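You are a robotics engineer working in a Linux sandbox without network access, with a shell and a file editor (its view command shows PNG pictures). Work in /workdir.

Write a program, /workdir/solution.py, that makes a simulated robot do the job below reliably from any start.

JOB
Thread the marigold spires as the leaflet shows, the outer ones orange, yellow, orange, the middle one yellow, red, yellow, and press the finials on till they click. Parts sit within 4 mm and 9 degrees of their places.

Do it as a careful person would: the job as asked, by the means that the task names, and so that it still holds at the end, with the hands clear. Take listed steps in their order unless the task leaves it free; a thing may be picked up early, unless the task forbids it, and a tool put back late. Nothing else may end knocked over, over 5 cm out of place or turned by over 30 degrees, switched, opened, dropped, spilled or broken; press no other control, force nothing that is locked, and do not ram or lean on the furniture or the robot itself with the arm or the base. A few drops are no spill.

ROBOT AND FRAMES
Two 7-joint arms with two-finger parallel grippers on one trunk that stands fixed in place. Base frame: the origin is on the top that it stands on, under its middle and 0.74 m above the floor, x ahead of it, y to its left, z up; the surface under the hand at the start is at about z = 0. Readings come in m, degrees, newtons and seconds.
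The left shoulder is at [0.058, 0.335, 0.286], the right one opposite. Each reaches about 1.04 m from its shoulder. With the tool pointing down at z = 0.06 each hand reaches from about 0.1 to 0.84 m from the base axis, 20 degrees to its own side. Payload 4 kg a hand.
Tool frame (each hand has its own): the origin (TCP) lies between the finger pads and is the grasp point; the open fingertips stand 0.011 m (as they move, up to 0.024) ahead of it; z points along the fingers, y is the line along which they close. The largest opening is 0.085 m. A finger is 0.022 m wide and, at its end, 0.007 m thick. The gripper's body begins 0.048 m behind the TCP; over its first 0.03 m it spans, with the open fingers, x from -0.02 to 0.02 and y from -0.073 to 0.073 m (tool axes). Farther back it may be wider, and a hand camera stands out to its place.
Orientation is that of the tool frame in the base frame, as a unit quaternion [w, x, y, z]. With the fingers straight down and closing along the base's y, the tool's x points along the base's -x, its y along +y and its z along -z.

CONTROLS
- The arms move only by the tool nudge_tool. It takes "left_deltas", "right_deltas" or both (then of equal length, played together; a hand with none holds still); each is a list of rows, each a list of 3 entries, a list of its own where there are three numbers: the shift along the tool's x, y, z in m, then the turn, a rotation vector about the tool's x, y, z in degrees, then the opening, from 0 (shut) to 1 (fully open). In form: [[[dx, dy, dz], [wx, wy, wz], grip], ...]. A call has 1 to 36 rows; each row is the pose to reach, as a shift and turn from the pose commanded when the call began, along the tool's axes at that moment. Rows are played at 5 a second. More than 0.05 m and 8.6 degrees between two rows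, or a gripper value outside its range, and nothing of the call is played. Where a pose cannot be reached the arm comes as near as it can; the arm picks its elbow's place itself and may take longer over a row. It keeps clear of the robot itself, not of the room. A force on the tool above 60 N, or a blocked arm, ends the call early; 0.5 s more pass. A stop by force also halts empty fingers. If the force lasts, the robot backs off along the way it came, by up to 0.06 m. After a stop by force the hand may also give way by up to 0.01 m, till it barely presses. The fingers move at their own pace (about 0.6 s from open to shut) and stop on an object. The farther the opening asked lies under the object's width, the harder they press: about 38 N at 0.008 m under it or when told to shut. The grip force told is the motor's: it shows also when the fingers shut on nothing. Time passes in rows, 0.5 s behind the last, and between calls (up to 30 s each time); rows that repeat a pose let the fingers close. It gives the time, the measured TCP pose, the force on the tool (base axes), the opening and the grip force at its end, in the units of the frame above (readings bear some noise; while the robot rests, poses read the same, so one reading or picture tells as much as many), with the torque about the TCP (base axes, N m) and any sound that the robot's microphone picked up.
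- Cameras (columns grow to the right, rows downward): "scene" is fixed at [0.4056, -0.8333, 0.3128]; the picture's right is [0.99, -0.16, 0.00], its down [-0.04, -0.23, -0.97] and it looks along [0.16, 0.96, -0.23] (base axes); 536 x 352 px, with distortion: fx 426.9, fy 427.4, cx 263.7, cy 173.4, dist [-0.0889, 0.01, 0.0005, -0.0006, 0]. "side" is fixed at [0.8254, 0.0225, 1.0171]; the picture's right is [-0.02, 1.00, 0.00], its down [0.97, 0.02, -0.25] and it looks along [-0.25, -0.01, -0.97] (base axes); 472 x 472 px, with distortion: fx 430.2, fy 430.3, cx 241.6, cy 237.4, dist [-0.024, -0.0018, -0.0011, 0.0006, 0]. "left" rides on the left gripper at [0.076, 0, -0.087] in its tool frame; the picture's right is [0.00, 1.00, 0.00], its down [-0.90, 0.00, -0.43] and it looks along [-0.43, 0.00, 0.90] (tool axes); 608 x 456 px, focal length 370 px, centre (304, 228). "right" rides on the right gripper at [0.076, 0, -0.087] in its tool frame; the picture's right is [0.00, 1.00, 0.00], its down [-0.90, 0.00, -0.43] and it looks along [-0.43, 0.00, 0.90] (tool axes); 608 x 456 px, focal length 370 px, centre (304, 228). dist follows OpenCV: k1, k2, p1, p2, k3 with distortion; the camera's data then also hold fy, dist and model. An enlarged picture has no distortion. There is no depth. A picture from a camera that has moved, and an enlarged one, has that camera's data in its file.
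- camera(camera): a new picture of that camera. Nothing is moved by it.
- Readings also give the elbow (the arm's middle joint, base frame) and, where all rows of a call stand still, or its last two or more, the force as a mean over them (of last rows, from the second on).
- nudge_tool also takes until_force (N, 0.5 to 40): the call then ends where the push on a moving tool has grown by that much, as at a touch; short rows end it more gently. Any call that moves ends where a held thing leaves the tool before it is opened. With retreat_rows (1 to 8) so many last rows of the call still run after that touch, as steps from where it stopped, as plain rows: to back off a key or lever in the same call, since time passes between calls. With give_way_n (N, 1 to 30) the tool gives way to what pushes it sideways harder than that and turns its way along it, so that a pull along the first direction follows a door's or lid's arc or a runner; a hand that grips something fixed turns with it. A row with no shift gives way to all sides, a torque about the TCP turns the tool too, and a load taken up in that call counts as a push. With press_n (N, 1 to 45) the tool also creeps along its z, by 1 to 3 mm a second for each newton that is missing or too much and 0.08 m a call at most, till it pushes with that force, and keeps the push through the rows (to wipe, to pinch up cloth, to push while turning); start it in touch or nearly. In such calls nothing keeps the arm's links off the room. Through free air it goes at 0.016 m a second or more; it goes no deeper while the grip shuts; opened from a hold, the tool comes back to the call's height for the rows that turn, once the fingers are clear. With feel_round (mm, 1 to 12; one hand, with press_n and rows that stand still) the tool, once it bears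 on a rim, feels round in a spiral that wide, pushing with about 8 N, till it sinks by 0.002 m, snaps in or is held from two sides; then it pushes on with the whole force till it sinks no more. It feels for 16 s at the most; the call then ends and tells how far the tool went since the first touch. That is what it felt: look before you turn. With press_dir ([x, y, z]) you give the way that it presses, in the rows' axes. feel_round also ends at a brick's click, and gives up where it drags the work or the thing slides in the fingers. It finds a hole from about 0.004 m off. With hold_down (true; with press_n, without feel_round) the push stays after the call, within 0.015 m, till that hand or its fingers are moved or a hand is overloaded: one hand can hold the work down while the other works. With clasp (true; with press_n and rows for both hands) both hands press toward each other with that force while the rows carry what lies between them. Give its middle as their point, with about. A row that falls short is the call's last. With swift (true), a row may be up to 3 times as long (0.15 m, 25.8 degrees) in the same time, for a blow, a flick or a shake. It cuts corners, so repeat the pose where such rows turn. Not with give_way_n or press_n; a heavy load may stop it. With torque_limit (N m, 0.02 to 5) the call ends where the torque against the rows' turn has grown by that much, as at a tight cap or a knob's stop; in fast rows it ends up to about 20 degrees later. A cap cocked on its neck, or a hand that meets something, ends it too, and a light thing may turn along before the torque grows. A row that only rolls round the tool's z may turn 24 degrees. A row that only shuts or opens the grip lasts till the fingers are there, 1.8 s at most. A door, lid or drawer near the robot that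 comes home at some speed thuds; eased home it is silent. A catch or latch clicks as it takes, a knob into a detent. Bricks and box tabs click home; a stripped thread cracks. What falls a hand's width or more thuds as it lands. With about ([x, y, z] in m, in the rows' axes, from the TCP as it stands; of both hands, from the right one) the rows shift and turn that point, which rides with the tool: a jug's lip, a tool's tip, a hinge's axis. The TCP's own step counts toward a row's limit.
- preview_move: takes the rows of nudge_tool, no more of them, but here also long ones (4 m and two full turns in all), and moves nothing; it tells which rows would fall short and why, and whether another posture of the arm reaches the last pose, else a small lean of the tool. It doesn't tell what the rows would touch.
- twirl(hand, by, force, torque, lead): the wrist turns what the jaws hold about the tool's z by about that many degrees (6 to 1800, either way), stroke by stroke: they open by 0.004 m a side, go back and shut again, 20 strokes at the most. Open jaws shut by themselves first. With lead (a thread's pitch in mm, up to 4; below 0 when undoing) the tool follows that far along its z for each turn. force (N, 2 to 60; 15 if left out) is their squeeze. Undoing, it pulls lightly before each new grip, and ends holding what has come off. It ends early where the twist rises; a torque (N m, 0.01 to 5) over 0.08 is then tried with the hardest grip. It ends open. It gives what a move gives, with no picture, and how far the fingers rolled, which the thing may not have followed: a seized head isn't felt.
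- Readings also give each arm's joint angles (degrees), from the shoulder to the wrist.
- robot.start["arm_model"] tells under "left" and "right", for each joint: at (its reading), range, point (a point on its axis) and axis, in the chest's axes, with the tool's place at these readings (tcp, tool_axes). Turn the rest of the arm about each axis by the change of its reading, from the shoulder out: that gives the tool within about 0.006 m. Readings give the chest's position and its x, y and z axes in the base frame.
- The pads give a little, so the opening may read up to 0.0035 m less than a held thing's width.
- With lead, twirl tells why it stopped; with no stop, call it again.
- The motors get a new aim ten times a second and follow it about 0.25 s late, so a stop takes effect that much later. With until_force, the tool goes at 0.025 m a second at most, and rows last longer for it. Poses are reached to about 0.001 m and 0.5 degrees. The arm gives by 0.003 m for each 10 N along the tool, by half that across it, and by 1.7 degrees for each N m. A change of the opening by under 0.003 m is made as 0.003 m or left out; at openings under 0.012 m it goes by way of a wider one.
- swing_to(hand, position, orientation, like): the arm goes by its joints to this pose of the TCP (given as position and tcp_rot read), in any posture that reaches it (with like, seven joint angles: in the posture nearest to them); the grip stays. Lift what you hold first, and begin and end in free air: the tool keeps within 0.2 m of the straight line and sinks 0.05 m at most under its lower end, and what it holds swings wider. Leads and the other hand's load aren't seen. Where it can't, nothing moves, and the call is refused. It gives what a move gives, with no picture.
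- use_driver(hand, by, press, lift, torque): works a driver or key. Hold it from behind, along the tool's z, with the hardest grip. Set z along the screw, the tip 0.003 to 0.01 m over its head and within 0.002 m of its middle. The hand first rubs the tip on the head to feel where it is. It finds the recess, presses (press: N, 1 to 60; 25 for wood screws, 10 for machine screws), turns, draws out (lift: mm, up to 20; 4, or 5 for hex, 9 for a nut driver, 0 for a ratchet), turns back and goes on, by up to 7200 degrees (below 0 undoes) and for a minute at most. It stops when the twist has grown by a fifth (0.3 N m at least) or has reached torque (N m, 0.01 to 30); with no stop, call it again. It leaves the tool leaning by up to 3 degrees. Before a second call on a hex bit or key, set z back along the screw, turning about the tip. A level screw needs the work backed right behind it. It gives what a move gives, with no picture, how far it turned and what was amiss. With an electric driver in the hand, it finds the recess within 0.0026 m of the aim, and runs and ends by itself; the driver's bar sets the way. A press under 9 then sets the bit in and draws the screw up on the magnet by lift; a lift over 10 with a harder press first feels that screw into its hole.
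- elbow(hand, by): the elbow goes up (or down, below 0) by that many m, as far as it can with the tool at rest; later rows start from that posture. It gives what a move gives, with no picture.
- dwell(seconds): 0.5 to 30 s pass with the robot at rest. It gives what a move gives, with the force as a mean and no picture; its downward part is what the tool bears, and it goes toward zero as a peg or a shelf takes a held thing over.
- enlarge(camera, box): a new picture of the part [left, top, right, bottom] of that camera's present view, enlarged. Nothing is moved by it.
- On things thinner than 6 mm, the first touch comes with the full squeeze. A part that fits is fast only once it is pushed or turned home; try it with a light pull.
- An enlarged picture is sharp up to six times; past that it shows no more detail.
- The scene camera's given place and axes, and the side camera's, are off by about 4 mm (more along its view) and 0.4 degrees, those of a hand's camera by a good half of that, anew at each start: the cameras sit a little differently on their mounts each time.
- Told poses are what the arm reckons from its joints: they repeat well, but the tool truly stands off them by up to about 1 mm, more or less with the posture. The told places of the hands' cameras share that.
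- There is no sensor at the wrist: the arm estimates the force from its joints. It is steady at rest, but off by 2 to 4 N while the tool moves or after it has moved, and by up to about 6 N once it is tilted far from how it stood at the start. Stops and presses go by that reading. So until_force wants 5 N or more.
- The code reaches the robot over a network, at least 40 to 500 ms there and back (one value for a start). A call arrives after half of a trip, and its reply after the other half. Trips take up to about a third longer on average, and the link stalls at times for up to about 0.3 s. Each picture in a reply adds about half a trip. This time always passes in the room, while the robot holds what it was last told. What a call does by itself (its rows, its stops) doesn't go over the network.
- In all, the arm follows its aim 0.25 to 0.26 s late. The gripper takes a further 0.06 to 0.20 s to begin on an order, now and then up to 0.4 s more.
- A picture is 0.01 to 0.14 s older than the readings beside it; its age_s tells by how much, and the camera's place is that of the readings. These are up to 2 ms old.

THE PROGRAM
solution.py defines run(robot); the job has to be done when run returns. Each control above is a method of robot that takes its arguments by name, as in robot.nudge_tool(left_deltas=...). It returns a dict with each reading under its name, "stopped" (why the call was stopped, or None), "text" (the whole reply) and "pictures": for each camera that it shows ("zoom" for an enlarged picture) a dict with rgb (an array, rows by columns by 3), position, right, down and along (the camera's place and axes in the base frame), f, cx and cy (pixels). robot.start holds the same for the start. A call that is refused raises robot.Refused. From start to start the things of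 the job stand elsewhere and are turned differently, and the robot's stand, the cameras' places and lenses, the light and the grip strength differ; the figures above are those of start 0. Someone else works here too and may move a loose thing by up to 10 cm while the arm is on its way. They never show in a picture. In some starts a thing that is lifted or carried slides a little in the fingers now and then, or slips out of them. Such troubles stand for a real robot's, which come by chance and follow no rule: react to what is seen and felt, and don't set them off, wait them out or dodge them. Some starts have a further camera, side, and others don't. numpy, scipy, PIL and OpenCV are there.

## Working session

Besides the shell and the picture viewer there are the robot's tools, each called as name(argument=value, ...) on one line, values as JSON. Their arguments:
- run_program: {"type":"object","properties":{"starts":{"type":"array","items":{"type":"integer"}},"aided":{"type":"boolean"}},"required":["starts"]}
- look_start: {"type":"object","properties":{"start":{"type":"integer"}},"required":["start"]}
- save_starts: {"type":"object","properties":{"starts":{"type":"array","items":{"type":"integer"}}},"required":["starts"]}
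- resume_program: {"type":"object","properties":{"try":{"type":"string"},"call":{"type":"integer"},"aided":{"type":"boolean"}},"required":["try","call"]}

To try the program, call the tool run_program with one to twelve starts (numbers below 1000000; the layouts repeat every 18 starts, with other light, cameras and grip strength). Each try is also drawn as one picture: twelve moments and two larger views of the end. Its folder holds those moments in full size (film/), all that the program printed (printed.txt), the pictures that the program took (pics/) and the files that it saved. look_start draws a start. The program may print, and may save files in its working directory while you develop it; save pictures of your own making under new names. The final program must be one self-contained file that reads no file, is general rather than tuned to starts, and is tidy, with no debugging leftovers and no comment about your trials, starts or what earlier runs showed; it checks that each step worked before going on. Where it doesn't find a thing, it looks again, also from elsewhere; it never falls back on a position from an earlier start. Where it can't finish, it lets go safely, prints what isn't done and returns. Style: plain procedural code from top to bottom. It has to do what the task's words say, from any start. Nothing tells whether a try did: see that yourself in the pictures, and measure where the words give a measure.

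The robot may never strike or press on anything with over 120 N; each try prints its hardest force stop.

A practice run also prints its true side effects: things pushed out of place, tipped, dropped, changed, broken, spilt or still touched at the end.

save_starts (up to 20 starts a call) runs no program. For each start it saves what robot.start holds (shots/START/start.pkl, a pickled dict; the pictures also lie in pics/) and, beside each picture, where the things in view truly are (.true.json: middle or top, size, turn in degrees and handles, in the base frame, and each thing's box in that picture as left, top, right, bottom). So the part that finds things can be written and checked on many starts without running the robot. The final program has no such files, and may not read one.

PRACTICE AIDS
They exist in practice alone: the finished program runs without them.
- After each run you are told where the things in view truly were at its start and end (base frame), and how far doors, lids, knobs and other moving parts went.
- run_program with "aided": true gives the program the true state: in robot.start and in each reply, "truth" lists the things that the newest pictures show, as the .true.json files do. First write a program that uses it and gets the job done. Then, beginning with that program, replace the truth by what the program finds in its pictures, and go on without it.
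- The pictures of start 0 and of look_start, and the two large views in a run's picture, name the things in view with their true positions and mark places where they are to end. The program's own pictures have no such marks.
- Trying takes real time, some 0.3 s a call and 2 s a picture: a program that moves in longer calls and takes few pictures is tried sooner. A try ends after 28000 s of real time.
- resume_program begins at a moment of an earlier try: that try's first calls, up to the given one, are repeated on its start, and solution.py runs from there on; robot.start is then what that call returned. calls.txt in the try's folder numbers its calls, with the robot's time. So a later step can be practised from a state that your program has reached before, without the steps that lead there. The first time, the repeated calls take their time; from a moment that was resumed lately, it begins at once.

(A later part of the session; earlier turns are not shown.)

```bash
cd /workdir; cat dev/p0_head.py dev/p1_fit.py
```

```text
"""Thread three marigold spires as the leaflet shows and press their finials on.

The hand cameras survey the bench. Each part is then measured from close by, picked up,
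measured again in the fingers, and lowered over its rod, which is sighted from two sides
just before. Lengths are in metres and angles in degrees. A tool pose is
(position, rotation matrix); a part's pose is its foot, the lower mouth of its bore, and
its axis, the direction from there to its top.
"""
import itertools
from types import SimpleNamespace

import cv2
import numpy as np
from scipy.spatial.transform import Rotation

UP = np.array([0.0, 0.0, 1.0])
HANDS = ("left", "right")

# The leaflet's steps, rod by rod.
LAYERS = (("leaf", "leaf", "leaf"),
          ("orange", "yellow", "orange"),
          ("yellow", "red", "yellow"),
          ("orange", "yellow", "orange"),
          ("finial", "finial", "finial"))

# The kit. An outline lists (radius, height) along the edges that show in a picture: of a finial its side,
# of the others the rings of the hub's top, whose petals cover the ring girth. The pads take a part at the
# height grip_at, with the fingertips up to bite beyond it. slants are the angles between the fingers and the
# part's axis with which it can go onto a rod. rests gives the height of its middle for each tilt in which it
# may be laid down, the handiest first.
MAT = np.array([0.24, 0.24, 0.008])
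PLINTH = np.array([0.25, 0.085, 0.028])
LEAFLET = np.array([0.42, 0.297])
LEAFLET_LEAN = 30.0
ROD_PITCH = 0.085
ROD_TIP = 0.150
ROD_RADIUS, ROD_POINT, ROD_END_RADIUS = 0.002, 0.003, 0.0008
SPIRE_TOP = 0.184
MARIGOLD = dict(
    height=0.032, radius=0.0225, paint="green", girth=(0.0195, 0.016),
    outline=np.array([[5.47, 32], [2.82, 32]]) / 1000, underside=np.array([[10.72, 0], [4.78, 0]]) / 1000,
    grip_at=0.016, bite=0.011, least_bite=0.004, open=0.75, shut=0.43,
    slants=(0, 12, -12, 24, -24), rests={0: 0.016, 43: 0.0195, 90: 0.0215})
LEAF = dict(
    height=0.016, radius=0.0275, paint="green", girth=(0.018, 0.006),
    outline=np.array([[11.02, 16], [2.89, 16]]) / 1000, underside=np.array([[11.0, 0], [4.9, 0]]) / 1000,
    grip_at=0.006, bite=0.007, least_bite=0.0, open=0.86, shut=0.56,
    slants=(0, 12, -12, 24, -24), rests={0: 0.008, 15: 0.014, 30: 0.02, 45: 0.024})
FINIAL = dict(
    height=0.042, radius=0.011, paint="brass",
    outline=np.array([[9.4, 0], [9.4, 12.05], [5.9, 15], [10.87, 22], [10.45, 26.75], [3.9, 35], [1.45, 42]]) / 1000,
    grip_at=0.0235, bite=0.009, least_bite=0.004, open=0.42, shut=0.1,
    slants=(48, 60, 36, 72, 84), rests={87: 0.012, 110: 0.0175, 0: 0.021})
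SHAPES = dict(orange=MARIGOLD, yellow=MARIGOLD, red=MARIGOLD, leaf=LEAF, finial=FINIAL)

# The robot.
SIDES = dict(left=np.array([1, 1, 1]), right=np.array([1, -1, 1]))
SHOULDER = np.array([0.06, 0.335, 0.286])
UPPER_ARM, FOREARM, WRIST_TO_TCP = 0.4208, 0.3144, 0.3095
FULL_OPENING = 0.085
CLEAR_OF_FINGERS = (np.arange(456)[:, None] < 280) | (np.abs(np.arange(608) - 304) < 94)

# The left hand's places (x, y, z, lean) for the survey; the right hand mirrors them. The first is its rest.
SURVEY = ((0.40, 0.46, 0.40, 0), (0.36, 0.22, 0.39, -5), (0.49, 0.13, 0.40, 0), (0.53, 0.36, 0.40, 0),
          (0.62, 0.13, 0.39, -25), (0.66, 0.27, 0.37, -45), (0.62, 0.42, 0.39, -25))
CELL = 0.0025
MEETING = np.array([0.48, 0.0, 0.38])


class Stuck(Exception):
    """The job cannot go on."""


def log(*words):  # dev
    with open("log.txt", "a") as file:  # dev
        print(*[np.round(w, 4).tolist() if isinstance(w, (float, np.ndarray, np.floating)) else w for w in words], file=file)  # dev


# ---------------------------------------------------------------- geometry

def unit(v):
    return v / np.maximum(np.linalg.norm(v, axis=-1, keepdims=True), 1e-12)


def dot(a, b):
    return np.sum(a * b, axis=-1)


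def angle(a, b):
    return np.degrees(np.arccos(np.clip(dot(unit(a), unit(b)), -1, 1)))


def turn(axis, degrees):
    return Rotation.from_rotvec(np.multiply.outer(np.radians(degrees), unit(axis))).as_matrix()


def euler(axes, degrees):
    return Rotation.from_euler(axes, degrees, degrees=True).as_matrix()


def turn_between(first, second):
    """The angle between orientations."""
    return np.degrees(Rotation.from_matrix(np.swapaxes(first, -1, -2) @ second).magnitude())


def align(a, b):
    """The smallest rotation that takes direction a to direction b."""
    return turn(np.cross(a, b) + 1e-9 * across(a)[0], angle(a, b))


def heading(degrees, from_up=90.0):
    """The direction of that azimuth which stands from_up degrees off the vertical."""
    return turn(UP, degrees) @ turn(np.array([0.0, 1, 0]), from_up) @ UP


def azimuth(direction):
    return np.degrees(np.arctan2(direction[1], direction[0]))


def across(axis):
    """Two unit vectors square to the axis and to each other."""
    first = unit(np.cross(axis, np.eye(3)[np.argmin(np.abs(axis))]))
    return first, np.cross(axis, first)


def pointing_down(yaw, lean=0.0):
    """Tool axes with the fingers down, the camera facing yaw, and the camera's side lowered by lean."""
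    return turn(UP, yaw) @ turn(np.array([0.0, -1, 0]), lean) @ np.diag([-1.0, 1, -1])


def middle(part):
    return part["foot"] + part["axis"] * SHAPES[part["kind"]]["height"] / 2


def in_tool(part, pose):
    return dict(part, foot=(part["foot"] - pose[0]) @ pose[1], axis=part["axis"] @ pose[1])


def in_base(part, pose):
    return dict(part, foot=pose[0] + pose[1] @ part["foot"], axis=pose[1] @ part["axis"])


def shifted(pose, shift):
    return pose[0] + shift, pose[1]


def box(centre, axes, size):
    return dict(centre=centre, axes=axes, half=np.asarray(size) / 2)


# ---------------------------------------------------------------- fitting shapes to pictures

def project(pic, points):
    rays = points - pic["position"]
    depth = np.maximum(rays @ pic["along"], 1e-4)
    return np.stack([pic["cx"] + pic["f"] * (rays @ pic["right"]) / depth,
                     pic["cy"] + pic["f"] * (rays @ pic["down"]) / depth], axis=-1)


def sight_lines(pic, pixels):
    pixels = np.asarray(pixels, float)
    return unit(pic["along"] + (pixels[..., :1] - pic["cx"]) / pic["f"] * pic["right"]
                + (pixels[..., 1:] - pic["cy"]) / pic["f"] * pic["down"])


def pixel_size(pic, point):
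    return (point - pic["position"]) @ pic["along"] / pic["f"]


def sample(image, pixels):
    """The image at a 2-d grid of pixels; zero outside it."""
    return cv2.remap(image, pixels.astype(np.float32), None, cv2.INTER_LINEAR)


def paints(pic):
    """Masks of the kit's colours."""
    hue, sat, value = cv2.split(cv2.cvtColor(cv2.GaussianBlur(pic["image"], (0, 0), 0.7) / 255,
                                             cv2.COLOR_RGB2HSV))
    hue = (hue + 60) % 360 - 60
    vivid = (sat > 0.8) & (value > 0.15)
    glaring = (sat < 0.4) & (value < 0.85)
    green = (hue > 58 - 7 * glaring) & (hue < 170) & (sat > 0.15) & (value > 0.09)
    return dict(green=green, leaf=green,
                red=vivid & (hue > -20) & (hue < 10),
                orange=vivid & (hue >= 10) & (hue < 33),
                yellow=vivid & (hue >= 33) & (hue < 58),
                brass=(hue > 24) & (hue < 55) & (sat > 0.69) & (value > 0.06))


def contrast(pic, paint):
    """Two channels: how much each pixel has of the paint (gleams and shade aside), and its brightness."""
    red, green, blue = cv2.split(cv2.GaussianBlur(pic["image"], (0, 0), 0.9))
    if paint == "brass":
        tint = 300 * (red - blue) / (red + 4)
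    else:
        tint = 300 * np.clip((green - red) / (green + red + 8), -0.15, 0.1)
    return np.dstack([tint, 9 * np.sqrt(red + green + 10)])


def edges_of(outline, foot, axis, eye):
    """The visible edges of a turned shape, rims and flanks: points, tangents and outward directions."""
    first, second = across(axis)
    edges = []
    runs = unit(np.diff(outline, axis=0))
    runs = np.concatenate([[[1, 0]], runs, [[-1, 0]]])
    for (radius, height), before, after in zip(outline, runs, runs[1:]):
        if angle(before, after) > 20:
            around = np.linspace(0, 2 * np.pi, int(12 + 4000 * radius), endpoint=False)[:, None]
            spokes = np.cos(around) * first + np.sin(around) * second
            outward = (before + after)[1] * spokes - (before + after)[0] * axis
            edges.append((foot + height * axis + radius * spokes, np.cross(axis, spokes), unit(outward)))
    eye_height = (eye - foot) @ axis
    toward = eye - foot - eye_height * axis
    for (r0, h0), (r1, h1) in zip(outline, outline[1:]):
        cosine = (r0 + (r1 - r0) / (h1 - h0) * (eye_height - h0)) / np.linalg.norm(toward)
        if abs(cosine) < 0.98:
            share = np.linspace(0.1, 0.9, int(4 + 900 * np.hypot(r1 - r0, h1 - h0)))[:, None]
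            for side in (-1, 1):
                spoke = cosine * unit(toward) + side * np.sqrt(1 - cosine ** 2) * np.cross(axis, unit(toward))
                flank = (h1 - h0) * axis + (r1 - r0) * spoke
                edges.append((foot + h0 * axis + r0 * spoke + share * flank,
                              np.tile(unit(flank), (len(share), 1)), np.tile(spoke, (len(share), 1))))
    points, tangents, outward = (np.concatenate(column) for column in zip(*edges))
    reach = np.geomspace(0.0004, 0.04, 14)
    way = points[:, None] - foot + np.concatenate([reach, -reach])[:, None] * unit(eye - points)[:, None]
    heights = way @ axis
    radii = np.linalg.norm(way - heights[..., None] * axis, axis=-1)
    clear = radii > np.interp(heights, outline[:, 1], outline[:, 0], 0, 0) - 0.00005
    seen = clear[:, :len(reach)].all(axis=1)
    return points[seen], tangents[seen], (outward * clear.all(axis=1)[:, None])[seen]


def rings_of(outline, foot, axis):
    """Points and tangents of the circles (radius, height) round the axis."""
    first, second = across(axis)
    around = np.linspace(0, 2 * np.pi, 36, endpoint=False)[:, None]
    spokes = np.cos(around) * first + np.sin(around) * second
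    points = np.concatenate([foot + height * axis + radius * spokes for radius, height in outline])
    return points, np.tile(np.cross(axis, spokes), (len(outline), 1))


def from_below(pic, kind, foot, axis):
    """Whether the camera faces the underside of a hub, which has rings of its own."""
    return kind != "finial" and angle(pic["position"] - foot, axis) > 90


def shown_outline(pic, kind, foot, axis):
    return SHAPES[kind]["underside" if from_below(pic, kind, foot, axis) else "outline"]


def petal_share(pic, masks, kind, foot, axis, shifts=np.zeros((1, 1, 2))):
    """For each shift over the picture: how much of the part's girth shows its colours."""
    if kind == "finial":
        return 0
    pixels = project(pic, rings_of([SHAPES[kind]["girth"]], foot, axis)[0])
    return sample((masks["green"] | masks[kind]).astype(np.float32), pixels + shifts).mean(axis=1)


def face_of(outline, foot, axis, eye):
    """Points that must show the shape's own colour."""
    if np.ptp(outline[:, 1]) == 0:
        return rings_of(outline, foot, axis)[0].reshape(2, -1, 3).mean(axis=0)
    heights = np.linspace(outline[0, 1], outline[-1, 1], 14)[1:-1, None]
    side = unit(np.cross(axis, eye - foot)) * np.interp(heights, outline[:, 1], outline[:, 0])
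    return np.concatenate([foot + heights * axis + share * side for share in (-0.65, 0, 0.65)])


def edge_pixels(pic, outline, foot, axis):
    """Edge points, their pixels and their normals; on the silhouette, which is flagged, these point out."""
    if np.ptp(outline[:, 1]) == 0:
        points, tangents = rings_of(outline, foot, axis)
        outward = np.zeros_like(points)
    else:
        points, tangents, outward = edges_of(outline, foot, axis, pic["position"])
    pixels = project(pic, points)
    normals = unit(project(pic, points + 1e-4 * tangents) - pixels)[:, ::-1] * [1, -1]
    facing = ((project(pic, points + 1e-4 * outward) - pixels) * normals).sum(axis=1)
    return points, pixels, normals * np.where(facing < 0, -1, 1)[:, None], outward.any(axis=1)


def edge_strength(slopes, outer):
    """From the two channels' slopes along the normals: a silhouette must lose its paint outward."""
    tint, bright = slopes[..., 0], slopes[..., 1]
    return np.where(outer, np.maximum(0.2 * np.abs(bright) - tint, 0), np.hypot(tint, bright))


def rough_fits(pic, masks, kind, guesses, reach):
    """Slides each guessed pose over the picture; gives the poses that match, best first."""
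    shape = SHAPES[kind]
    size = pixel_size(pic, guesses[0][0] + guesses[0][1] * shape["height"] / 2)
    stride = max(1.3, 0.0005 / size)
    smooth = cv2.GaussianBlur(contrast(pic, shape["paint"]), (0, 0), 0.9 * stride)
    dx, dy = (cv2.Sobel(smooth, cv2.CV_32F, *order) * stride / 8 for order in ((1, 0), (0, 1)))
    paint = cv2.GaussianBlur(masks[shape["paint"]].astype(np.float32), (0, 0), stride)
    steps = np.arange(-reach / size, reach / size + 1, 1.5 * stride)
    shifts = np.stack(np.meshgrid(steps, steps), axis=-1).reshape(-1, 1, 2)
    found = []
    for foot, axis in guesses:
        outline = shown_outline(pic, kind, foot, axis)
        _, pixels, normals, outer = edge_pixels(pic, outline, foot, axis)
        pixels, normals, outer = (column[outer | ~outer.any()][::2] for column in (pixels, normals, outer))
        strength = edge_strength(sample(dx, pixels + shifts) * normals[:, :1]
                                 + sample(dy, pixels + shifts) * normals[:, 1:], outer)
        face = project(pic, face_of(outline, foot, axis, pic["position"]))
        score = (strength / (strength + 8)).mean(axis=1) + 0.3 * sample(paint, face + shifts).mean(axis=1)
        score += 0.4 * petal_share(pic, masks, kind, foot, axis, shifts)
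        du, dv = shifts[score.argmax(), 0] * size
        found.append((score.max(), foot + du * pic["right"] + dv * pic["down"], axis))
    return [pose[1:] for pose in sorted(found, key=lambda pose: -pose[0])]


def edge_offsets(image, pixels, normals, outer, span):
    """For each edge point: how far off the picture's edge lies, and whether there is one."""
    step = max(0.5, span / 12)
    offsets = np.arange(-np.ceil(span / step) - 2, np.ceil(span / step) + 3) * step
    strips = sample(image, pixels[:, None] + offsets[:, None] * normals[:, None])
    slope = edge_strength((strips[:, 2:] - strips[:, :-2]) / (2 * step), outer[:, None])
    before, here, after = slope[:, :-2], slope[:, 1:-1], slope[:, 2:]
    peaks = (here >= before) & (here > after) & (here > 1.5)
    merit = peaks * here * np.exp(-(offsets[2:-2] / span) ** 2)
    best = np.arange(len(pixels)), merit.argmax(axis=1)
    bend = np.minimum(before[best] - 2 * here[best] + after[best], -1e-6)
    offset = offsets[2:-2][best[1]] + step * (before[best] - after[best]) / (2 * bend)
    inside = (pixels > span + 3).all(axis=1) & (pixels < np.array(image.shape[1::-1]) - span - 4).all(axis=1)
    return offset, peaks[best] & inside


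def fine_fit(pic, kind, foot, axis, tilt_free):
    """Pulls a pose onto the picture's edges. Gives foot, axis and the share of edges that agree."""
    outline, image = shown_outline(pic, kind, foot, axis), contrast(pic, SHAPES[kind]["paint"])
    if kind != "finial" and abs(unit(pic["position"] - foot) @ axis) > 0.97:
        tilt_free /= 4  # seen squarely, a ring hardly shows its tilt
    lever = outline[:, 1].mean()
    start, start_axis = foot + lever * axis, axis
    centre = start
    size = pixel_size(pic, centre)
    prior = np.array([1 / 0.01] * 3 + [1 / np.radians(tilt_free)] * 3) * 0.7
    for share in (1.0, 0.8, 0.6, 0.4, 0.3, 0.2, 0.15, 0.15):
        span = max(share * min(0.0025, 0.25 * outline[:, 0].max() + 0.0005) / size, 2.0 + share)
        points, pixels, normals, outer = edge_pixels(pic, outline, centre - lever * axis, axis)
        offset, found = edge_offsets(image, pixels, normals, outer, span)
        if share > 0.5 and outer.any():
            found &= outer
        nudges = [*np.eye(3), *(np.cross(about, points - centre) for about in np.eye(3))]
        gains = np.stack([dot(project(pic, points + 1e-5 * nudge) - pixels, normals) / 1e-5 for nudge in nudges], 1)
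        drift = np.concatenate([centre - start, np.cross(start_axis, axis)])
        change = np.zeros(6)
        for width in (1.0, 0.5, 0.3, 0.2):
            weight = found / (1 + ((offset - gains @ change) / (width * span)) ** 2) / max(1, span / 5) ** 2
            change = np.linalg.solve(gains.T @ (gains * weight[:, None]) + np.diag(prior ** 2),
                                     gains.T @ (offset * weight) - prior ** 2 * drift)
        centre, axis = centre + change[:3], Rotation.from_rotvec(change[3:]).apply(axis)
    agree = found & (np.abs(offset - gains @ change) < max(1.0, 0.0002 / size))
    return centre - lever * axis, axis, agree.mean()


def fit_part(pic, kind, guesses, reach, tilt_free):
    """The part's pose in the picture, within reach of one of the guesses; None if it isn't there.

    A ring tilted the other way about the line of sight looks the same: the petals tell which it is,
    and the first guess settles near ties.
    """
    masks = paints(pic)
    ranked = rough_fits(pic, masks, kind, guesses, reach)
    fits = [fine_fit(pic, kind, *pose, tilt_free) for below in (False, True)
            for pose in [pose for pose in ranked if from_below(pic, kind, *pose) == below][:7]]
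    foot, axis, agree = max(fits, key=lambda fit: fit[2] + petal_share(pic, masks, kind, *fit[:2])
                            - 0.003 * min(angle(fit[1], guesses[0][1]), 45))
    face = project(pic, face_of(shown_outline(pic, kind, foot, axis), foot, axis, pic["position"]))
    painted = sample(masks[SHAPES[kind]["paint"]].astype(np.float32), face[None]).mean()
    log("   fit", foot, axis, "petals %.2f" % np.mean(petal_share(pic, masks, kind, foot, axis)), "agree %.2f painted %.2f" % (agree, painted))  # dev
    return dict(foot=foot, axis=axis) if agree > (0.52 if kind == "finial" else 0.68) and painted > 0.3 else None


def rod_in(pic, tip, bare):
    """Where the picture shows a rod's tip, on the upright plane through its noted place; None if it doesn't.

    On that plane the rod is a straight bar. Its colour finds it, and its edges, which gleams don't hide, place it.
    """
    grain, eye = 0.0001, pic["position"] - tip
    side, steep = unit(np.cross(UP, eye)), np.clip(eye[2] / np.hypot(*eye[:2]), 0.1, 4)
    heights, offsets = np.arange(-0.05, 0.03, grain), np.arange(-0.02, 0.02, grain)
    view = sample(cv2.GaussianBlur(pic["image"], (0, 0), 0.9),
                  project(pic, tip + heights[:, None, None] * UP + offsets[:, None] * side))
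    green, blue = cv2.split(view[..., 1:] / (view[..., :1] + 2))
    brassy = 1 / (1 + (10 * green - 5.5 - 5.5 * np.minimum(blue, 0.2)) ** 2 + np.maximum(5 * blue - 0.6, 0) ** 2)
    dx, dy = (np.linalg.norm(cv2.Sobel(np.sqrt(view), cv2.CV_32F, *order), axis=2) for order in ((1, 0), (0, 1)))
    edges = 1 - 1.5 / (1.5 + np.maximum(dx - dy * max(steep, 1), 0))

    u, h = np.meshgrid(np.arange(-40, 41) * grain, np.arange(-bare, 0.003 + 0.001 * steep, grain))
    shaft, levels = h < -ROD_POINT, np.linspace(-ROD_POINT, 0, 16)[:, None, None]
    radii = np.interp(levels, [-ROD_POINT, 0], [ROD_RADIUS, ROD_END_RADIUS])
    body = (np.hypot(u, (h - levels) / steep) <= radii).any(axis=0) | shaft & (np.abs(u) <= ROD_RADIUS)
    around = cv2.dilate(body.astype(np.uint8), np.ones((int(10 + 10 * steep), 25))) > body

    def mean(field, mask):
        return cv2.filter2D(field, -1, mask / mask.sum(), anchor=(40, int(bare / grain)), borderType=0)

    bar = mean(brassy, body) - np.maximum(mean(brassy, around & (u < 0)), mean(brassy, around & (u > 0))) / 2
    point = mean(brassy, body & (h > -0.005)) - mean(brassy, around & (np.abs(u) < ROD_RADIUS))
    flanks = np.prod([mean(edges, shaft & (np.abs(u - way * ROD_RADIUS) < 1.5 * grain)) for way in (-1, 1)], axis=0)
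    score = (bar + point / 2 + 1.5 * np.sqrt(np.abs(flanks))) * (np.abs(heights) < 0.004 + 0.015 * steep)[:, None]
    row, column = np.unravel_index(score.argmax(), score.shape)
    column = (cv2.GaussianBlur(flanks, (0, 0), 1)[row] * (np.abs(offsets - offsets[column]) < 0.0008)).argmax()
    log("   fit", tip + heights[row] * UP + offsets[column] * side, "rod agree %.2f steep %.1f" % (score.max(), steep))  # dev
    return tip + heights[row] * UP + offsets[column] * side if score.max() > 1.25 else None
```

```bash
cd /workdir; cat dev/p4_move.py dev/p5_look.py
```

```text
# ---------------------------------------------------------------- moving and looking

def pose_of(job, hand):
    w, x, y, z = job.reading[hand + "_tcp_rot"]
    return np.array(job.reading[hand + "_position"]), Rotation.from_quat([x, y, z, w]).as_matrix()


def rows_for(job, hand, poses):
    place, axes = pose_of(job, hand)
    return [[((position - place) @ axes).tolist(),
             Rotation.from_matrix(axes.T @ rotation).as_rotvec(degrees=True).tolist(), job.grip[hand]]
            for position, rotation in poses]


def notes(job):  # dev
    return [line[:110] for line in job.reading["text"].split("\n") if not line.startswith(("left_", "right_", "chest", "time", "hardest press")) and "joints allow" not in line] or ""  # dev


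def move(job, ways, **guard):
    """Takes each hand named along its poses. False if the robot stopped or fell short."""
    count = max(len(poses) for poses in ways.values())
    for first in range(0, count, 22):
        picks = range(first, min(first + 22, count))
        piece = {hand: [poses[min(i, len(poses) - 1)] for i in picks] for hand, poses in ways.items()}
        job.reading = job.robot.nudge_tool(
            **{hand + "_deltas": rows_for(job, hand, poses) for hand, poses in piece.items()}, **guard)
        job.heard += str(job.reading.get("heard", ""))
        for hand, poses in piece.items():  # dev
            log("move", hand, len(poses), poses[-1][0], "err", ((pose_of(job, hand)[0] - poses[-1][0]) * 1000).round(1), round(turn_between(pose_of(job, hand)[1], poses[-1][1]), 1), "F", job.reading[hand + "_ft_force"], job.reading[hand + "_opening"], job.reading[hand + "_finger_force"], np.round(job.reading[hand + "_joint angles"]).astype(int), "eo=%.2f" % np.linalg.norm(job.reading[hand + "_elbow"] - arm_at(hand, joints_for(hand, [pose_of(job, hand)]))[3][0]), notes(job), "t=%.0f" % job.reading["time"])  # dev
        if job.reading["stopped"] or any(np.linalg.norm(pose_of(job, hand)[0] - poses[-1][0]) > 0.005
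                                         or turn_between(pose_of(job, hand)[1], poses[-1][1]) > 2
                                         for hand, poses in piece.items()):
            return False
    return True


def go(job, hand, goal, step=0.03, **guard):
    """A straight move that settles at its end."""
    return move(job, {hand: sweep(pose_of(job, hand), goal, step=step) + [goal]}, **guard)


def feel_to(job, hand, goal):
    """A slow straight move that ends at a touch; False if it did."""
    return move(job, {hand: sweep(pose_of(job, hand), goal, step=0.005)}, until_force=6.5)


def set_fingers(job, hand, opening):
    job.grip[hand] = opening
    move(job, {hand: [pose_of(job, hand)] * 4})


def joints_of(job, hand):
    return np.array(job.reading[hand + "_joint angles"])


def swing(job, hand, joints):
    """Moves the arm by its joints to this posture, a wide swing in stages. False if the robot wouldn't."""
    start = joints_of(job, hand)
    stages = np.linspace(start, joints, 2 + int(np.abs(joints - start)[:6].max() / 60))[1:]
    for like, place, rotation in zip(stages, *arm_at(hand, stages)[:2]):
        x, y, z, w = Rotation.from_matrix(rotation).as_quat().tolist()
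        before, t0 = joints_of(job, hand), job.reading["time"]  # dev
        try:
            job.reading = job.robot.swing_to(hand=hand, position=place.tolist(), orientation=[w, x, y, z],
                                             like=like.tolist())
        except job.robot.Refused:
            log("REFUSED", hand, place, like.round())  # dev
            return False
        log("swing", hand, place, "err", ((pose_of(job, hand)[0] - place) * 1000).round(1), "dq", (like - before).round().astype(int), "off", (joints_of(job, hand) - like).round().astype(int), "dt=%.1f" % (job.reading["time"] - t0), notes(job), "t=%.0f" % job.reading["time"])  # dev
        if job.reading["stopped"]:
            return False
    return True


def swing_over(job, hand, goal, ignore):
    """Lifts the hand into free air and swings it to over the goal, with the elbow up. False if it can't."""
    ends = [[(length, pose, joints_for(hand, [pose])[0]) for length, pose in perches(job, hand, end, ignore)]
            for end in (pose_of(job, hand), goal)]
    pairs = sorted(itertools.product(*ends), key=lambda pair: pair[0][0] + pair[1][0])
    for most_risk in (0, 1):
        for (_, perch, first), (_, _, last) in pairs:
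            if perch[0][2] > pose_of(job, hand)[0][2] - 0.005 and swing_risk(job, hand, first, last) <= most_risk:
                if np.linalg.norm(perch[0] - pose_of(job, hand)[0]) > 0.005:
                    if not move(job, {hand: sweep(pose_of(job, hand), perch)}):
                        return False
                if swing_risk(job, hand, joints_of(job, hand), last) <= most_risk:
                    log("swing risk", most_risk) if most_risk else None  # dev
                    return swing(job, hand, last)
    return False


def withdraw(job, hand, goal):
    """Swings the hand to a pose in free air; where no way is known, it goes straight up first."""
    if job.leaflet is not None and swing_over(job, hand, goal, None):
        return True
    log("withdraw straight up") if job.leaflet else None  # dev
    here = pose_of(job, hand)
    go(job, hand, shifted(here, max(0.41 - here[0][2], 0) * UP), step=0.044)
    return swing(job, hand, joints_for(hand, [goal])[0])


def travel(job, hand, goal, ignore=None, then=()):
    """Goes to the goal by a free way, if the arm can reach it and the poses after it.

    The last stretch is straight; beside the spires it is slow and stops at a touch.
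    Gives None where the goal is out of reach, else whether the hand arrived.
    """
    here = pose_of(job, hand)
    if (np.linalg.norm(goal[0] - here[0]) > 0.12 or turn_between(here[1], goal[1]) > 25
            or not line_is_free(job, hand, here, goal, ignore)):
        roomy = np.array([0.42, 0.2, 0.36]) * SIDES[hand], pointing_down(180)
        if not (swing_over(job, hand, goal, ignore) or not job.reading["stopped"]
                and withdraw(job, hand, roomy) and swing_over(job, hand, goal, ignore)):
            log("no way", hand, goal[0])  # dev
            return False if job.reading["stopped"] else None
    way = sweep(pose_of(job, hand), goal) + [goal]
    verdict = job.robot.preview_move(**{hand + "_deltas": rows_for(job, hand, way + list(then))})["text"]
    if "every row is in reach" not in verdict:
        log("preview", hand, goal[0], verdict[:300])  # dev
        return None
    free = len(np.trim_zeros(~near_spires(job, hand, joints_for(hand, way)), "b"))
    return move(job, {hand: way[:free]}) and move(job, {hand: way[free:]}, until_force=15)


def travel_to_any(job, hand, options, ignore=None):
    """Travels to the first pose of the first option that can be reached. Gives that option on arrival."""
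    for poses in options[:6]:
        arrived = travel(job, hand, poses[0], ignore, poses[1:])
        if arrived is not None:
            return poses if arrived else None
    return None


def survey_pose(hand, place, variant=0):
    """A pose of the survey; later variants look from a little elsewhere."""
    sign = (0, 1, -1)[variant % 3]
    position = (np.array(place[:3]) + sign * np.array([-0.02, 0.015, 0])) * SIDES[hand]
    return position, pointing_down(180 + 25 * sign, place[3])


def rest(job, hand):
    """Takes the hand up and aside."""
    goal = survey_pose(hand, SURVEY[0])
    if np.linalg.norm(pose_of(job, hand)[0] - goal[0]) > 0.02 or turn_between(pose_of(job, hand)[1], goal[1]) > 5:
        withdraw(job, hand, goal)


def take_turn(job, hand):
    """Makes this the working hand and gets the other one out of its way."""
    if job.hand not in (None, hand):
        rest(job, job.hand)
    job.hand = hand


def developed(job, hand, pic):
    """The picture with its colours balanced and its camera's place corrected."""
    pic = dict(pic, **{key: np.array(pic[key]) for key in ("position", "right", "down", "along")})
    pic["axes"] = np.column_stack([pic["right"], pic["down"], pic["along"]])
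    pic["position"] = pic["position"] + pic["axes"] @ job.camera_error.get(hand, np.zeros(3))
    pic["image"] = (pic["rgb"] * job.gains[hand]).astype(np.float32)
    return pic


def close_up(job, hand, point, field):
    """An enlarged picture of that width of field around the point."""
    place, axes = pose_of(job, hand)
    lens = job.lenses[hand]
    centre = project(lens, (point - place) @ axes)
    size = np.array(lens["rgb"].shape[1::-1])
    half = size / 2 * np.clip(field / pixel_size(lens, (point - place) @ axes) / size[0], 1 / 6, 1)
    centre = np.clip(centre, half, size - half)
    frame = np.round([*(centre - half), *(centre + half)]).astype(int).tolist()
    reply = job.robot.enlarge(camera=hand, box=frame)
    job.truth = reply.get("truth")  # dev
    return developed(job, hand, reply["pictures"]["zoom"])


def lens_in_tool(job, hand):
    """The hand camera's data in tool axes."""
    place, axes = pose_of(job, hand)
    pic = job.robot.start["pictures"][hand]
    return dict(pic, position=(pic["position"] - place) @ axes,
                **{key: pic[key] @ axes for key in ("right", "down", "along")})


# ---------------------------------------------------------------- finding things

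def survey(job):
    """Looks the bench over from above and notes the plinth, the mats, the leaflet and the loose parts."""
    if job.hand is not None:
        rest(job, job.hand)
    job.grip = dict.fromkeys(HANDS, 1.0)
    shots = {hand: [] for hand in HANDS}
    for place in SURVEY[1:] + SURVEY[:1]:
        poses = {hand: survey_pose(hand, place, job.surveys * (place != SURVEY[0])) for hand in HANDS}
        move(job, {hand: sweep(pose_of(job, hand), poses[hand]) + [poses[hand]] for hand in HANDS})
        for hand in HANDS:
            shots[hand].append(job.robot.camera(camera=hand)["pictures"][hand])
    job.surveys += 1
    job.gains = job.gains or {hand: colour_gains(shots[hand]) for hand in HANDS}
    pics = [developed(job, hand, pic) for hand in HANDS for pic in shots[hand]]
    plinth = spot_plinth(pics)
    if plinth is not None:
        note_plinth(job, plinth)
    if job.plinth is not None:
        job.leaflet = spot_leaflet(pics, job.plinth) or job.leaflet
    if job.leaflet is not None:
        job.mats = max(spot_mats(pics), job.mats, key=len)
        job.parts = spot_parts(pics, job.leaflet, job.rods)
    log("survey", [(part["kind"], part["foot"][:2].round(3).tolist(), round(float(part["score"]), 2)) for part in job.parts])  # dev


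def note_plinth(job, plinth):
    """Takes over the plinth's place. The rods keep their order; slack is how far off a rod may be found."""
    lengthwise = plinth["axes"][:, 0]
    if job.plinth is not None and lengthwise @ (job.rods[2]["tip"] - job.rods[0]["tip"]) < 0:
        lengthwise = -lengthwise
    job.plinth, job.plinth_moved = plinth, False
    for step, rod in zip((-1, 0, 1), job.rods):
        rod.update(tip=plinth["centre"] * [1, 1, 0] + step * ROD_PITCH * lengthwise + ROD_TIP * UP, slack=0.015)


def sight_rod(job, hand, rod):
    """Two planes through the camera and the rod's tip, each as (picture, normal); none if it isn't seen."""
    pic = close_up(job, hand, rod["tip"], 0.06)
    tip = rod_in(pic, rod["tip"], np.clip(ROD_TIP - stack_top(rod) - 0.001, 0.008, 0.025))
    if tip is None:
        return []
    direction = unit(tip - pic["position"])
    level = unit(np.cross(direction, UP))
    return [(pic, level), (pic, np.cross(direction, level))]


def locate_rod(rod, planes):
    """Moves the rod to where the planes of two sightings meet.

    False where they don't, or do so well off its noted place: that may be a neighbour on a plinth that was moved.
    """
    system = np.array([[*normal, normal @ pic["position"]] for pic, normal in planes]) * [[1], [0.4], [1], [0.4]]
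    tip = np.linalg.lstsq(system[:, :3], system[:, 3], rcond=None)[0]
    log("rod", tip, "moved", (tip - rod["tip"]) * 1000, "miss", np.abs(system @ [*tip, -1]) * 1000)  # dev
    if np.abs(system @ [*tip, -1]).max() > 0.0008:
        # Brass behind the tip can hide its end; the shaft then has to stand just where it was noted.
        return np.abs(system[::2] @ [*rod["tip"], -1]).max() < 0.0006
    if np.linalg.norm(tip - rod["tip"]) > rod["slack"]:
        return False
    rod.update(tip=np.array([*tip[:2], ROD_TIP]), slack=0.007)
    return True


def calibrate(job, hand):
    """Sights a rod from all round: that gives its place and how far the hand's camera sits off its told one."""
    rod = job.rods[2 if "finial" in job.rods[1]["parts"] else 1]
    facing = azimuth(SHOULDER * SIDES[hand] - rod["tip"])
    views = np.array(list(itertools.product(range(-135, 136, 15), (10, 0, -20, -40), (0.085, 0.13))))
    rotations = np.array([pointing_down(facing + yaw, lean) for yaw, lean, _ in views])
    rows, used = [], np.zeros(len(views))
    for yaw, side in ((-110, 0.06), (-55, -0.06), (0, 0.06), (55, -0.06), (110, 0.06)):
        poses = [(rod["tip"] - rotation @ [0, side, far], rotation) for rotation, far in zip(rotations, views[:, 2])]
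        costs = awkwardness(job, hand, poses, job.grip[hand]) + used + np.abs(views - [yaw, 10, 0]) @ [0.04, 0.05, 30]
        options = [[poses[i]] for i in np.argsort(costs) if np.isfinite(costs[i])]
        planes = travel_to_any(job, hand, options[::2]) and sight_rod(job, hand, rod) or []
        rows += [[*normal[:2], *(-normal @ pic["axes"]), normal @ (pic["position"] - ROD_TIP * UP)]
                 for pic, normal in planes]
        used += 4 * (turn_between(pose_of(job, hand)[1], rotations) < 25)
    while len(rows) >= 8:
        system = np.vstack([rows, 0.05 * np.eye(6)[2:5]])
        answer = np.linalg.lstsq(system[:, :5], system[:, 5], rcond=None)[0]
        misses = np.abs(np.array(rows) @ [*answer, -1])
        log("calibrate", hand, len(rows), answer[:2], "shift", (answer[:2] - rod["tip"][:2]) * 1000, answer[2:] * 1000, "miss", misses.max() * 1000)  # dev
        if misses.max() < 0.0007:
            job.camera_error[hand] = answer[2:]
            shift = np.array([*answer[:2], ROD_TIP]) - rod["tip"]
            for other in job.rods:
                other.update(tip=other["tip"] + shift, slack=0.01)
            return True
        rows.pop(misses.argmax())
    return False


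def shows_colour(pic, part):
    """Whether the picture has the part's own colour where its petals or leaves should be."""
    shape = SHAPES[part["kind"]]
    toward = unit(pic["position"] - middle(part))
    pixels = project(pic, rings_of([(0.55 * shape["radius"], 0), (0.7 * shape["radius"], 0)], middle(part), toward)[0])
    share = sample(paints(pic)[part["kind"]].astype(np.float32), pixels[None]).mean()
    log("   colour %.2f" % share)  # dev
    return share > 0.42


def lies_of(kind):
    """The directions that the axis of a loose part may have."""
    if kind == "finial":
        return [heading(yaw, tilt) for yaw in range(0, 360, 20) for tilt in (87, 114, 62)] + [UP]
    counts = {0: 1, 20: 6, 43: 12, 67: 15, 90: 18, 113: 15, 136: 12, 160: 6, 180: 1}
    return [heading(360 * step / count, tilt) for tilt, count in counts.items() for step in range(count)]


def measure(job, hand, part, known):
    """The part with its pose as a close-up shows it, or None. Unless known, it may lie any way.

    A hub seen edge-on can't be measured; there a part of known pose only has to show its colour.
    """
    kind, centre, half = part["kind"], middle(part), SHAPES[part["kind"]]["height"] / 2
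    if kind == "finial" and not known:
        centre = centre * [1, 1, 0] + 0.018 * UP
    pic = close_up(job, hand, centre, 0.085 if known else 0.11)
    guesses = [(centre - half * axis, axis) for axis in [part["axis"]] + ([] if known else lies_of(kind))
               if kind == "finial" or abs(unit(pic["position"] - centre) @ axis) > 0.2]
    if not guesses:
        log("   fit skipped")  # dev
        return part if shows_colour(pic, part) else None
    fit = fit_part(pic, kind, guesses, 0.01 if known else 0.022, 6 if known else 15)
    if fit is None:
        return None
    seen = dict(part, measured=True, **fit)
    log("measure", part["kind"], middle(seen), "tilt %.1f az %.0f" % (angle(seen["axis"], UP), azimuth(seen["axis"])), "truth", min([(round(1000 * float(np.linalg.norm(t["centre"] - middle(seen))), 1), ((middle(seen) - t["centre"]) * 1000).round(1).tolist(), t["tilt"]) for t in job.truth or []], default=""))  # dev
    likely = np.linalg.norm(middle(seen) - centre) < 0.04 and middle(seen)[2] > 0.002
    return seen if likely and (kind == "finial" or shows_colour(pic, seen)) else None


def measure_lying(job, hand, part, known):
    """Renews a loose part's pose from a close-up; a slight tilt is taken for flat. False if it isn't there."""
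    seen = measure(job, hand, part, known)
    if seen is None:
        return False
    if angle(seen["axis"], UP) < 7:
        shown_at = SHAPES[part["kind"]]["outline"][:, 1].mean()
        seen.update(foot=seen["foot"] + shown_at * (seen["axis"] - UP), axis=UP)
    part.update(seen)
    return True


def measure_held(job, hand):
    """Renews the held part's pose in the fingers from a close-up."""
    pose = pose_of(job, hand)
    seen = measure(job, hand, in_base(job.held, pose), True) or measure(job, hand, in_base(job.held, pose), False)
    if seen is not None:
        job.held = in_tool(seen, pose)
        log("held", job.held["foot"] * 1000, job.held["axis"])  # dev
    return seen is not None


def inspect(job, part):
    """Brings a camera near the part and measures it, and with it any finial beside it.

    A hub that doesn't show is looked for from other sides.
    """
    opening, views = SHAPES[part["kind"]]["open"], list(itertools.product(range(0, 360, 15), (0, 22, -22, -42)))
    rotations = np.array([pointing_down(yaw, lean) for yaw, lean in views])
    poses = [(middle(part) - 0.12 * rotation[:, 2], rotation) for rotation in rotations]
    eyes = unit(rotations @ (job.lenses["left"]["position"] - [0, 0, 0.12]))
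    costs = {hand: awkwardness(job, hand, poses, opening) + np.abs(views)[:, 1] / 10 + 4 * (eyes[:, 2] > 0.98)
             + turn_between(pose_of(job, hand)[1], rotations) / 150 for hand in HANDS}
    for _ in range(5):
        hand = min(HANDS, key=lambda hand: costs[hand].min() + 2 * (hand != job.hand))
        if not np.isfinite(costs[hand].min()) or not get_ready(job, hand):
            return False
        job.grip[hand] = opening
        options = [[poses[i]] for i in np.argsort(costs[hand])[:12:2] if np.isfinite(costs[hand][i])]
        if not travel_to_any(job, hand, options):
            costs[hand][np.argsort(costs[hand])[:24]] = np.inf
            continue
        for other in job.parts:
            if other["kind"] == "finial" and other is not part and not other.get("measured"):
                if np.linalg.norm(other["foot"] - part["foot"]) < 0.08:
                    measure_lying(job, hand, other, False)
        if measure_lying(job, hand, part, False):
            return True
        if part["kind"] == "finial" or not shows_colour(close_up(job, hand, middle(part), 0.11), part):
            return False
        eye = eyes[turn_between(pose_of(job, hand)[1], rotations).argmin()]
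        costs = {hand: costs[hand] + np.maximum(70 - angle(eyes, eye), 0) / 3 for hand in HANDS}
    return False


def get_ready(job, hand):
    take_turn(job, hand)
    return hand in job.camera_error or calibrate(job, hand)
```

```bash
cd /workdir; grep -n "===\|colour\|LOST\|REFUSED\|stopped at" runs/024_start38/log.txt | cut -c1-220; cat dev/picat.py
```

```text
60:===  leaf rod [0.496, -0.0449, 0.15] from [0.3125, -0.345, 0.008]
65:   colour 0.95
70:   colour 1.00
76:   colour 0.93
84:   colour 0.93
93:   colour 0.92
99:   colour 0.96
100:===  leaf rod [0.4273, 0.0051, 0.15] from [0.3175, -0.13, 0.008]
106:   colour 1.00
110:   colour 1.00
116:   colour 0.94
124:   colour 0.95
133:   colour 0.91
139:   colour 0.97
140:===  leaf rod [0.3585, 0.0551, 0.15] from [0.205, -0.1125, 0.008]
145:   colour 1.00
153:   colour 0.99
159:   colour 0.93
167:   colour 0.93
176:   colour 0.93
182:   colour 0.97
183:===  orange rod [0.4973, -0.0434, 0.15] from [0.685, 0.22, 0.008]
189:   colour 1.00
193:   colour 0.94
199:   colour 0.92
207:   colour 0.92
216:   colour 0.93
221:   colour 0.93
227:   colour 1.00
228:===  yellow rod [0.4273, 0.0049, 0.15] from [0.5725, 0.235, 0.008]
234:   colour 1.00
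238:   colour 0.94
244:   colour 0.92
252:   colour 0.91
261:   colour 0.92
267:   colour 0.97
268:===  orange rod [0.3566, 0.0542, 0.15] from [0.7325, 0.155, 0.008]
274:   colour 1.00
278:   colour 0.94
284:   colour 0.92
293:   colour 0.92
302:   colour 0.92
308:   colour 0.99
309:===  yellow rod [0.4963, -0.0426, 0.15] from [0.7975, 0.2025, 0.008]
316:   colour 0.91
321:   colour 0.92
327:   colour 0.86
331:REFUSED left [0.4725, 0.0037, 0.26] [45.0, 27.0, 0.0, 81.0, 11.0, 65.0, 119.0]
337:   colour 0.87
346:   colour 0.87
352:   colour 0.99
353:===  red rod [0.4265, 0.0059, 0.15] from [0.705, 0.35, 0.008]
359:   colour 1.00
363:   colour 0.94
369:   colour 0.92
377:   colour 0.92
386:   colour 0.92
392:   colour 0.94
393:===  yellow rod [0.3564, 0.0542, 0.15] from [0.635, 0.2825, 0.008]
399:   colour 1.00
403:   colour 0.93
409:   colour 0.89
417:   colour 0.92
426:   colour 0.90
432:   colour 0.97
433:===  orange rod [0.4962, -0.0425, 0.15] from [0.62, 0.17, 0.008]
439:   colour 0.99
443:   colour 0.94
449:   colour 0.92
457:   colour 0.89
466:   colour 0.89
472:   colour 0.93
473:===  yellow rod [0.4264, 0.0058, 0.15] from [0.7475, 0.2675, 0.008]
479:   colour 1.00
483:   colour 0.93
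489:   colour 0.92
497:   colour 0.92
506:   colour 0.92
512:   colour 0.95
513:===  orange rod [0.3565, 0.0541, 0.15] from [0.6675, 0.1075, 0.008]
519:   colour 1.00
524:   colour 0.93
530:   colour 0.92
539:   colour 0.92
548:   colour 0.92
553:   colour 0.92
559:   colour 0.94
560:===  finial rod [0.4962, -0.0426, 0.15] from [0.2725, -0.235, 0.008]
608:===  finial rod [0.4263, 0.0058, 0.15] from [0.3252, -0.2277, 0.0174]
658:===  finial rod [0.3563, 0.0544, 0.15] from [0.425, -0.095, 0.008]
# zoom picture belonging to the 'fit' log line number(s): fits map 1:1 onto enlarge calls except colour-only checks
import sys,glob,re
def zoom_at(run,lines):
    L=open(f'/workdir/runs/{run}/log.txt').read().split('\n');Z=sorted(glob.glob(f'/workdir/runs/{run}/pics/*_zoom.png'),key=lambda f:int(f.split('/')[-1].split('_')[0]));k=-1;M={}
    for i,l in enumerate(L):
        if l.startswith('   fit') or l.startswith('   colour') and not L[i-1].startswith('measure'): k+=1
        M[i+1]=k
    return [Z[M[n]] for n in lines]
if __name__=='__main__': print(' '.join(zoom_at(sys.argv[1],map(int,sys.argv[2:]))))
```

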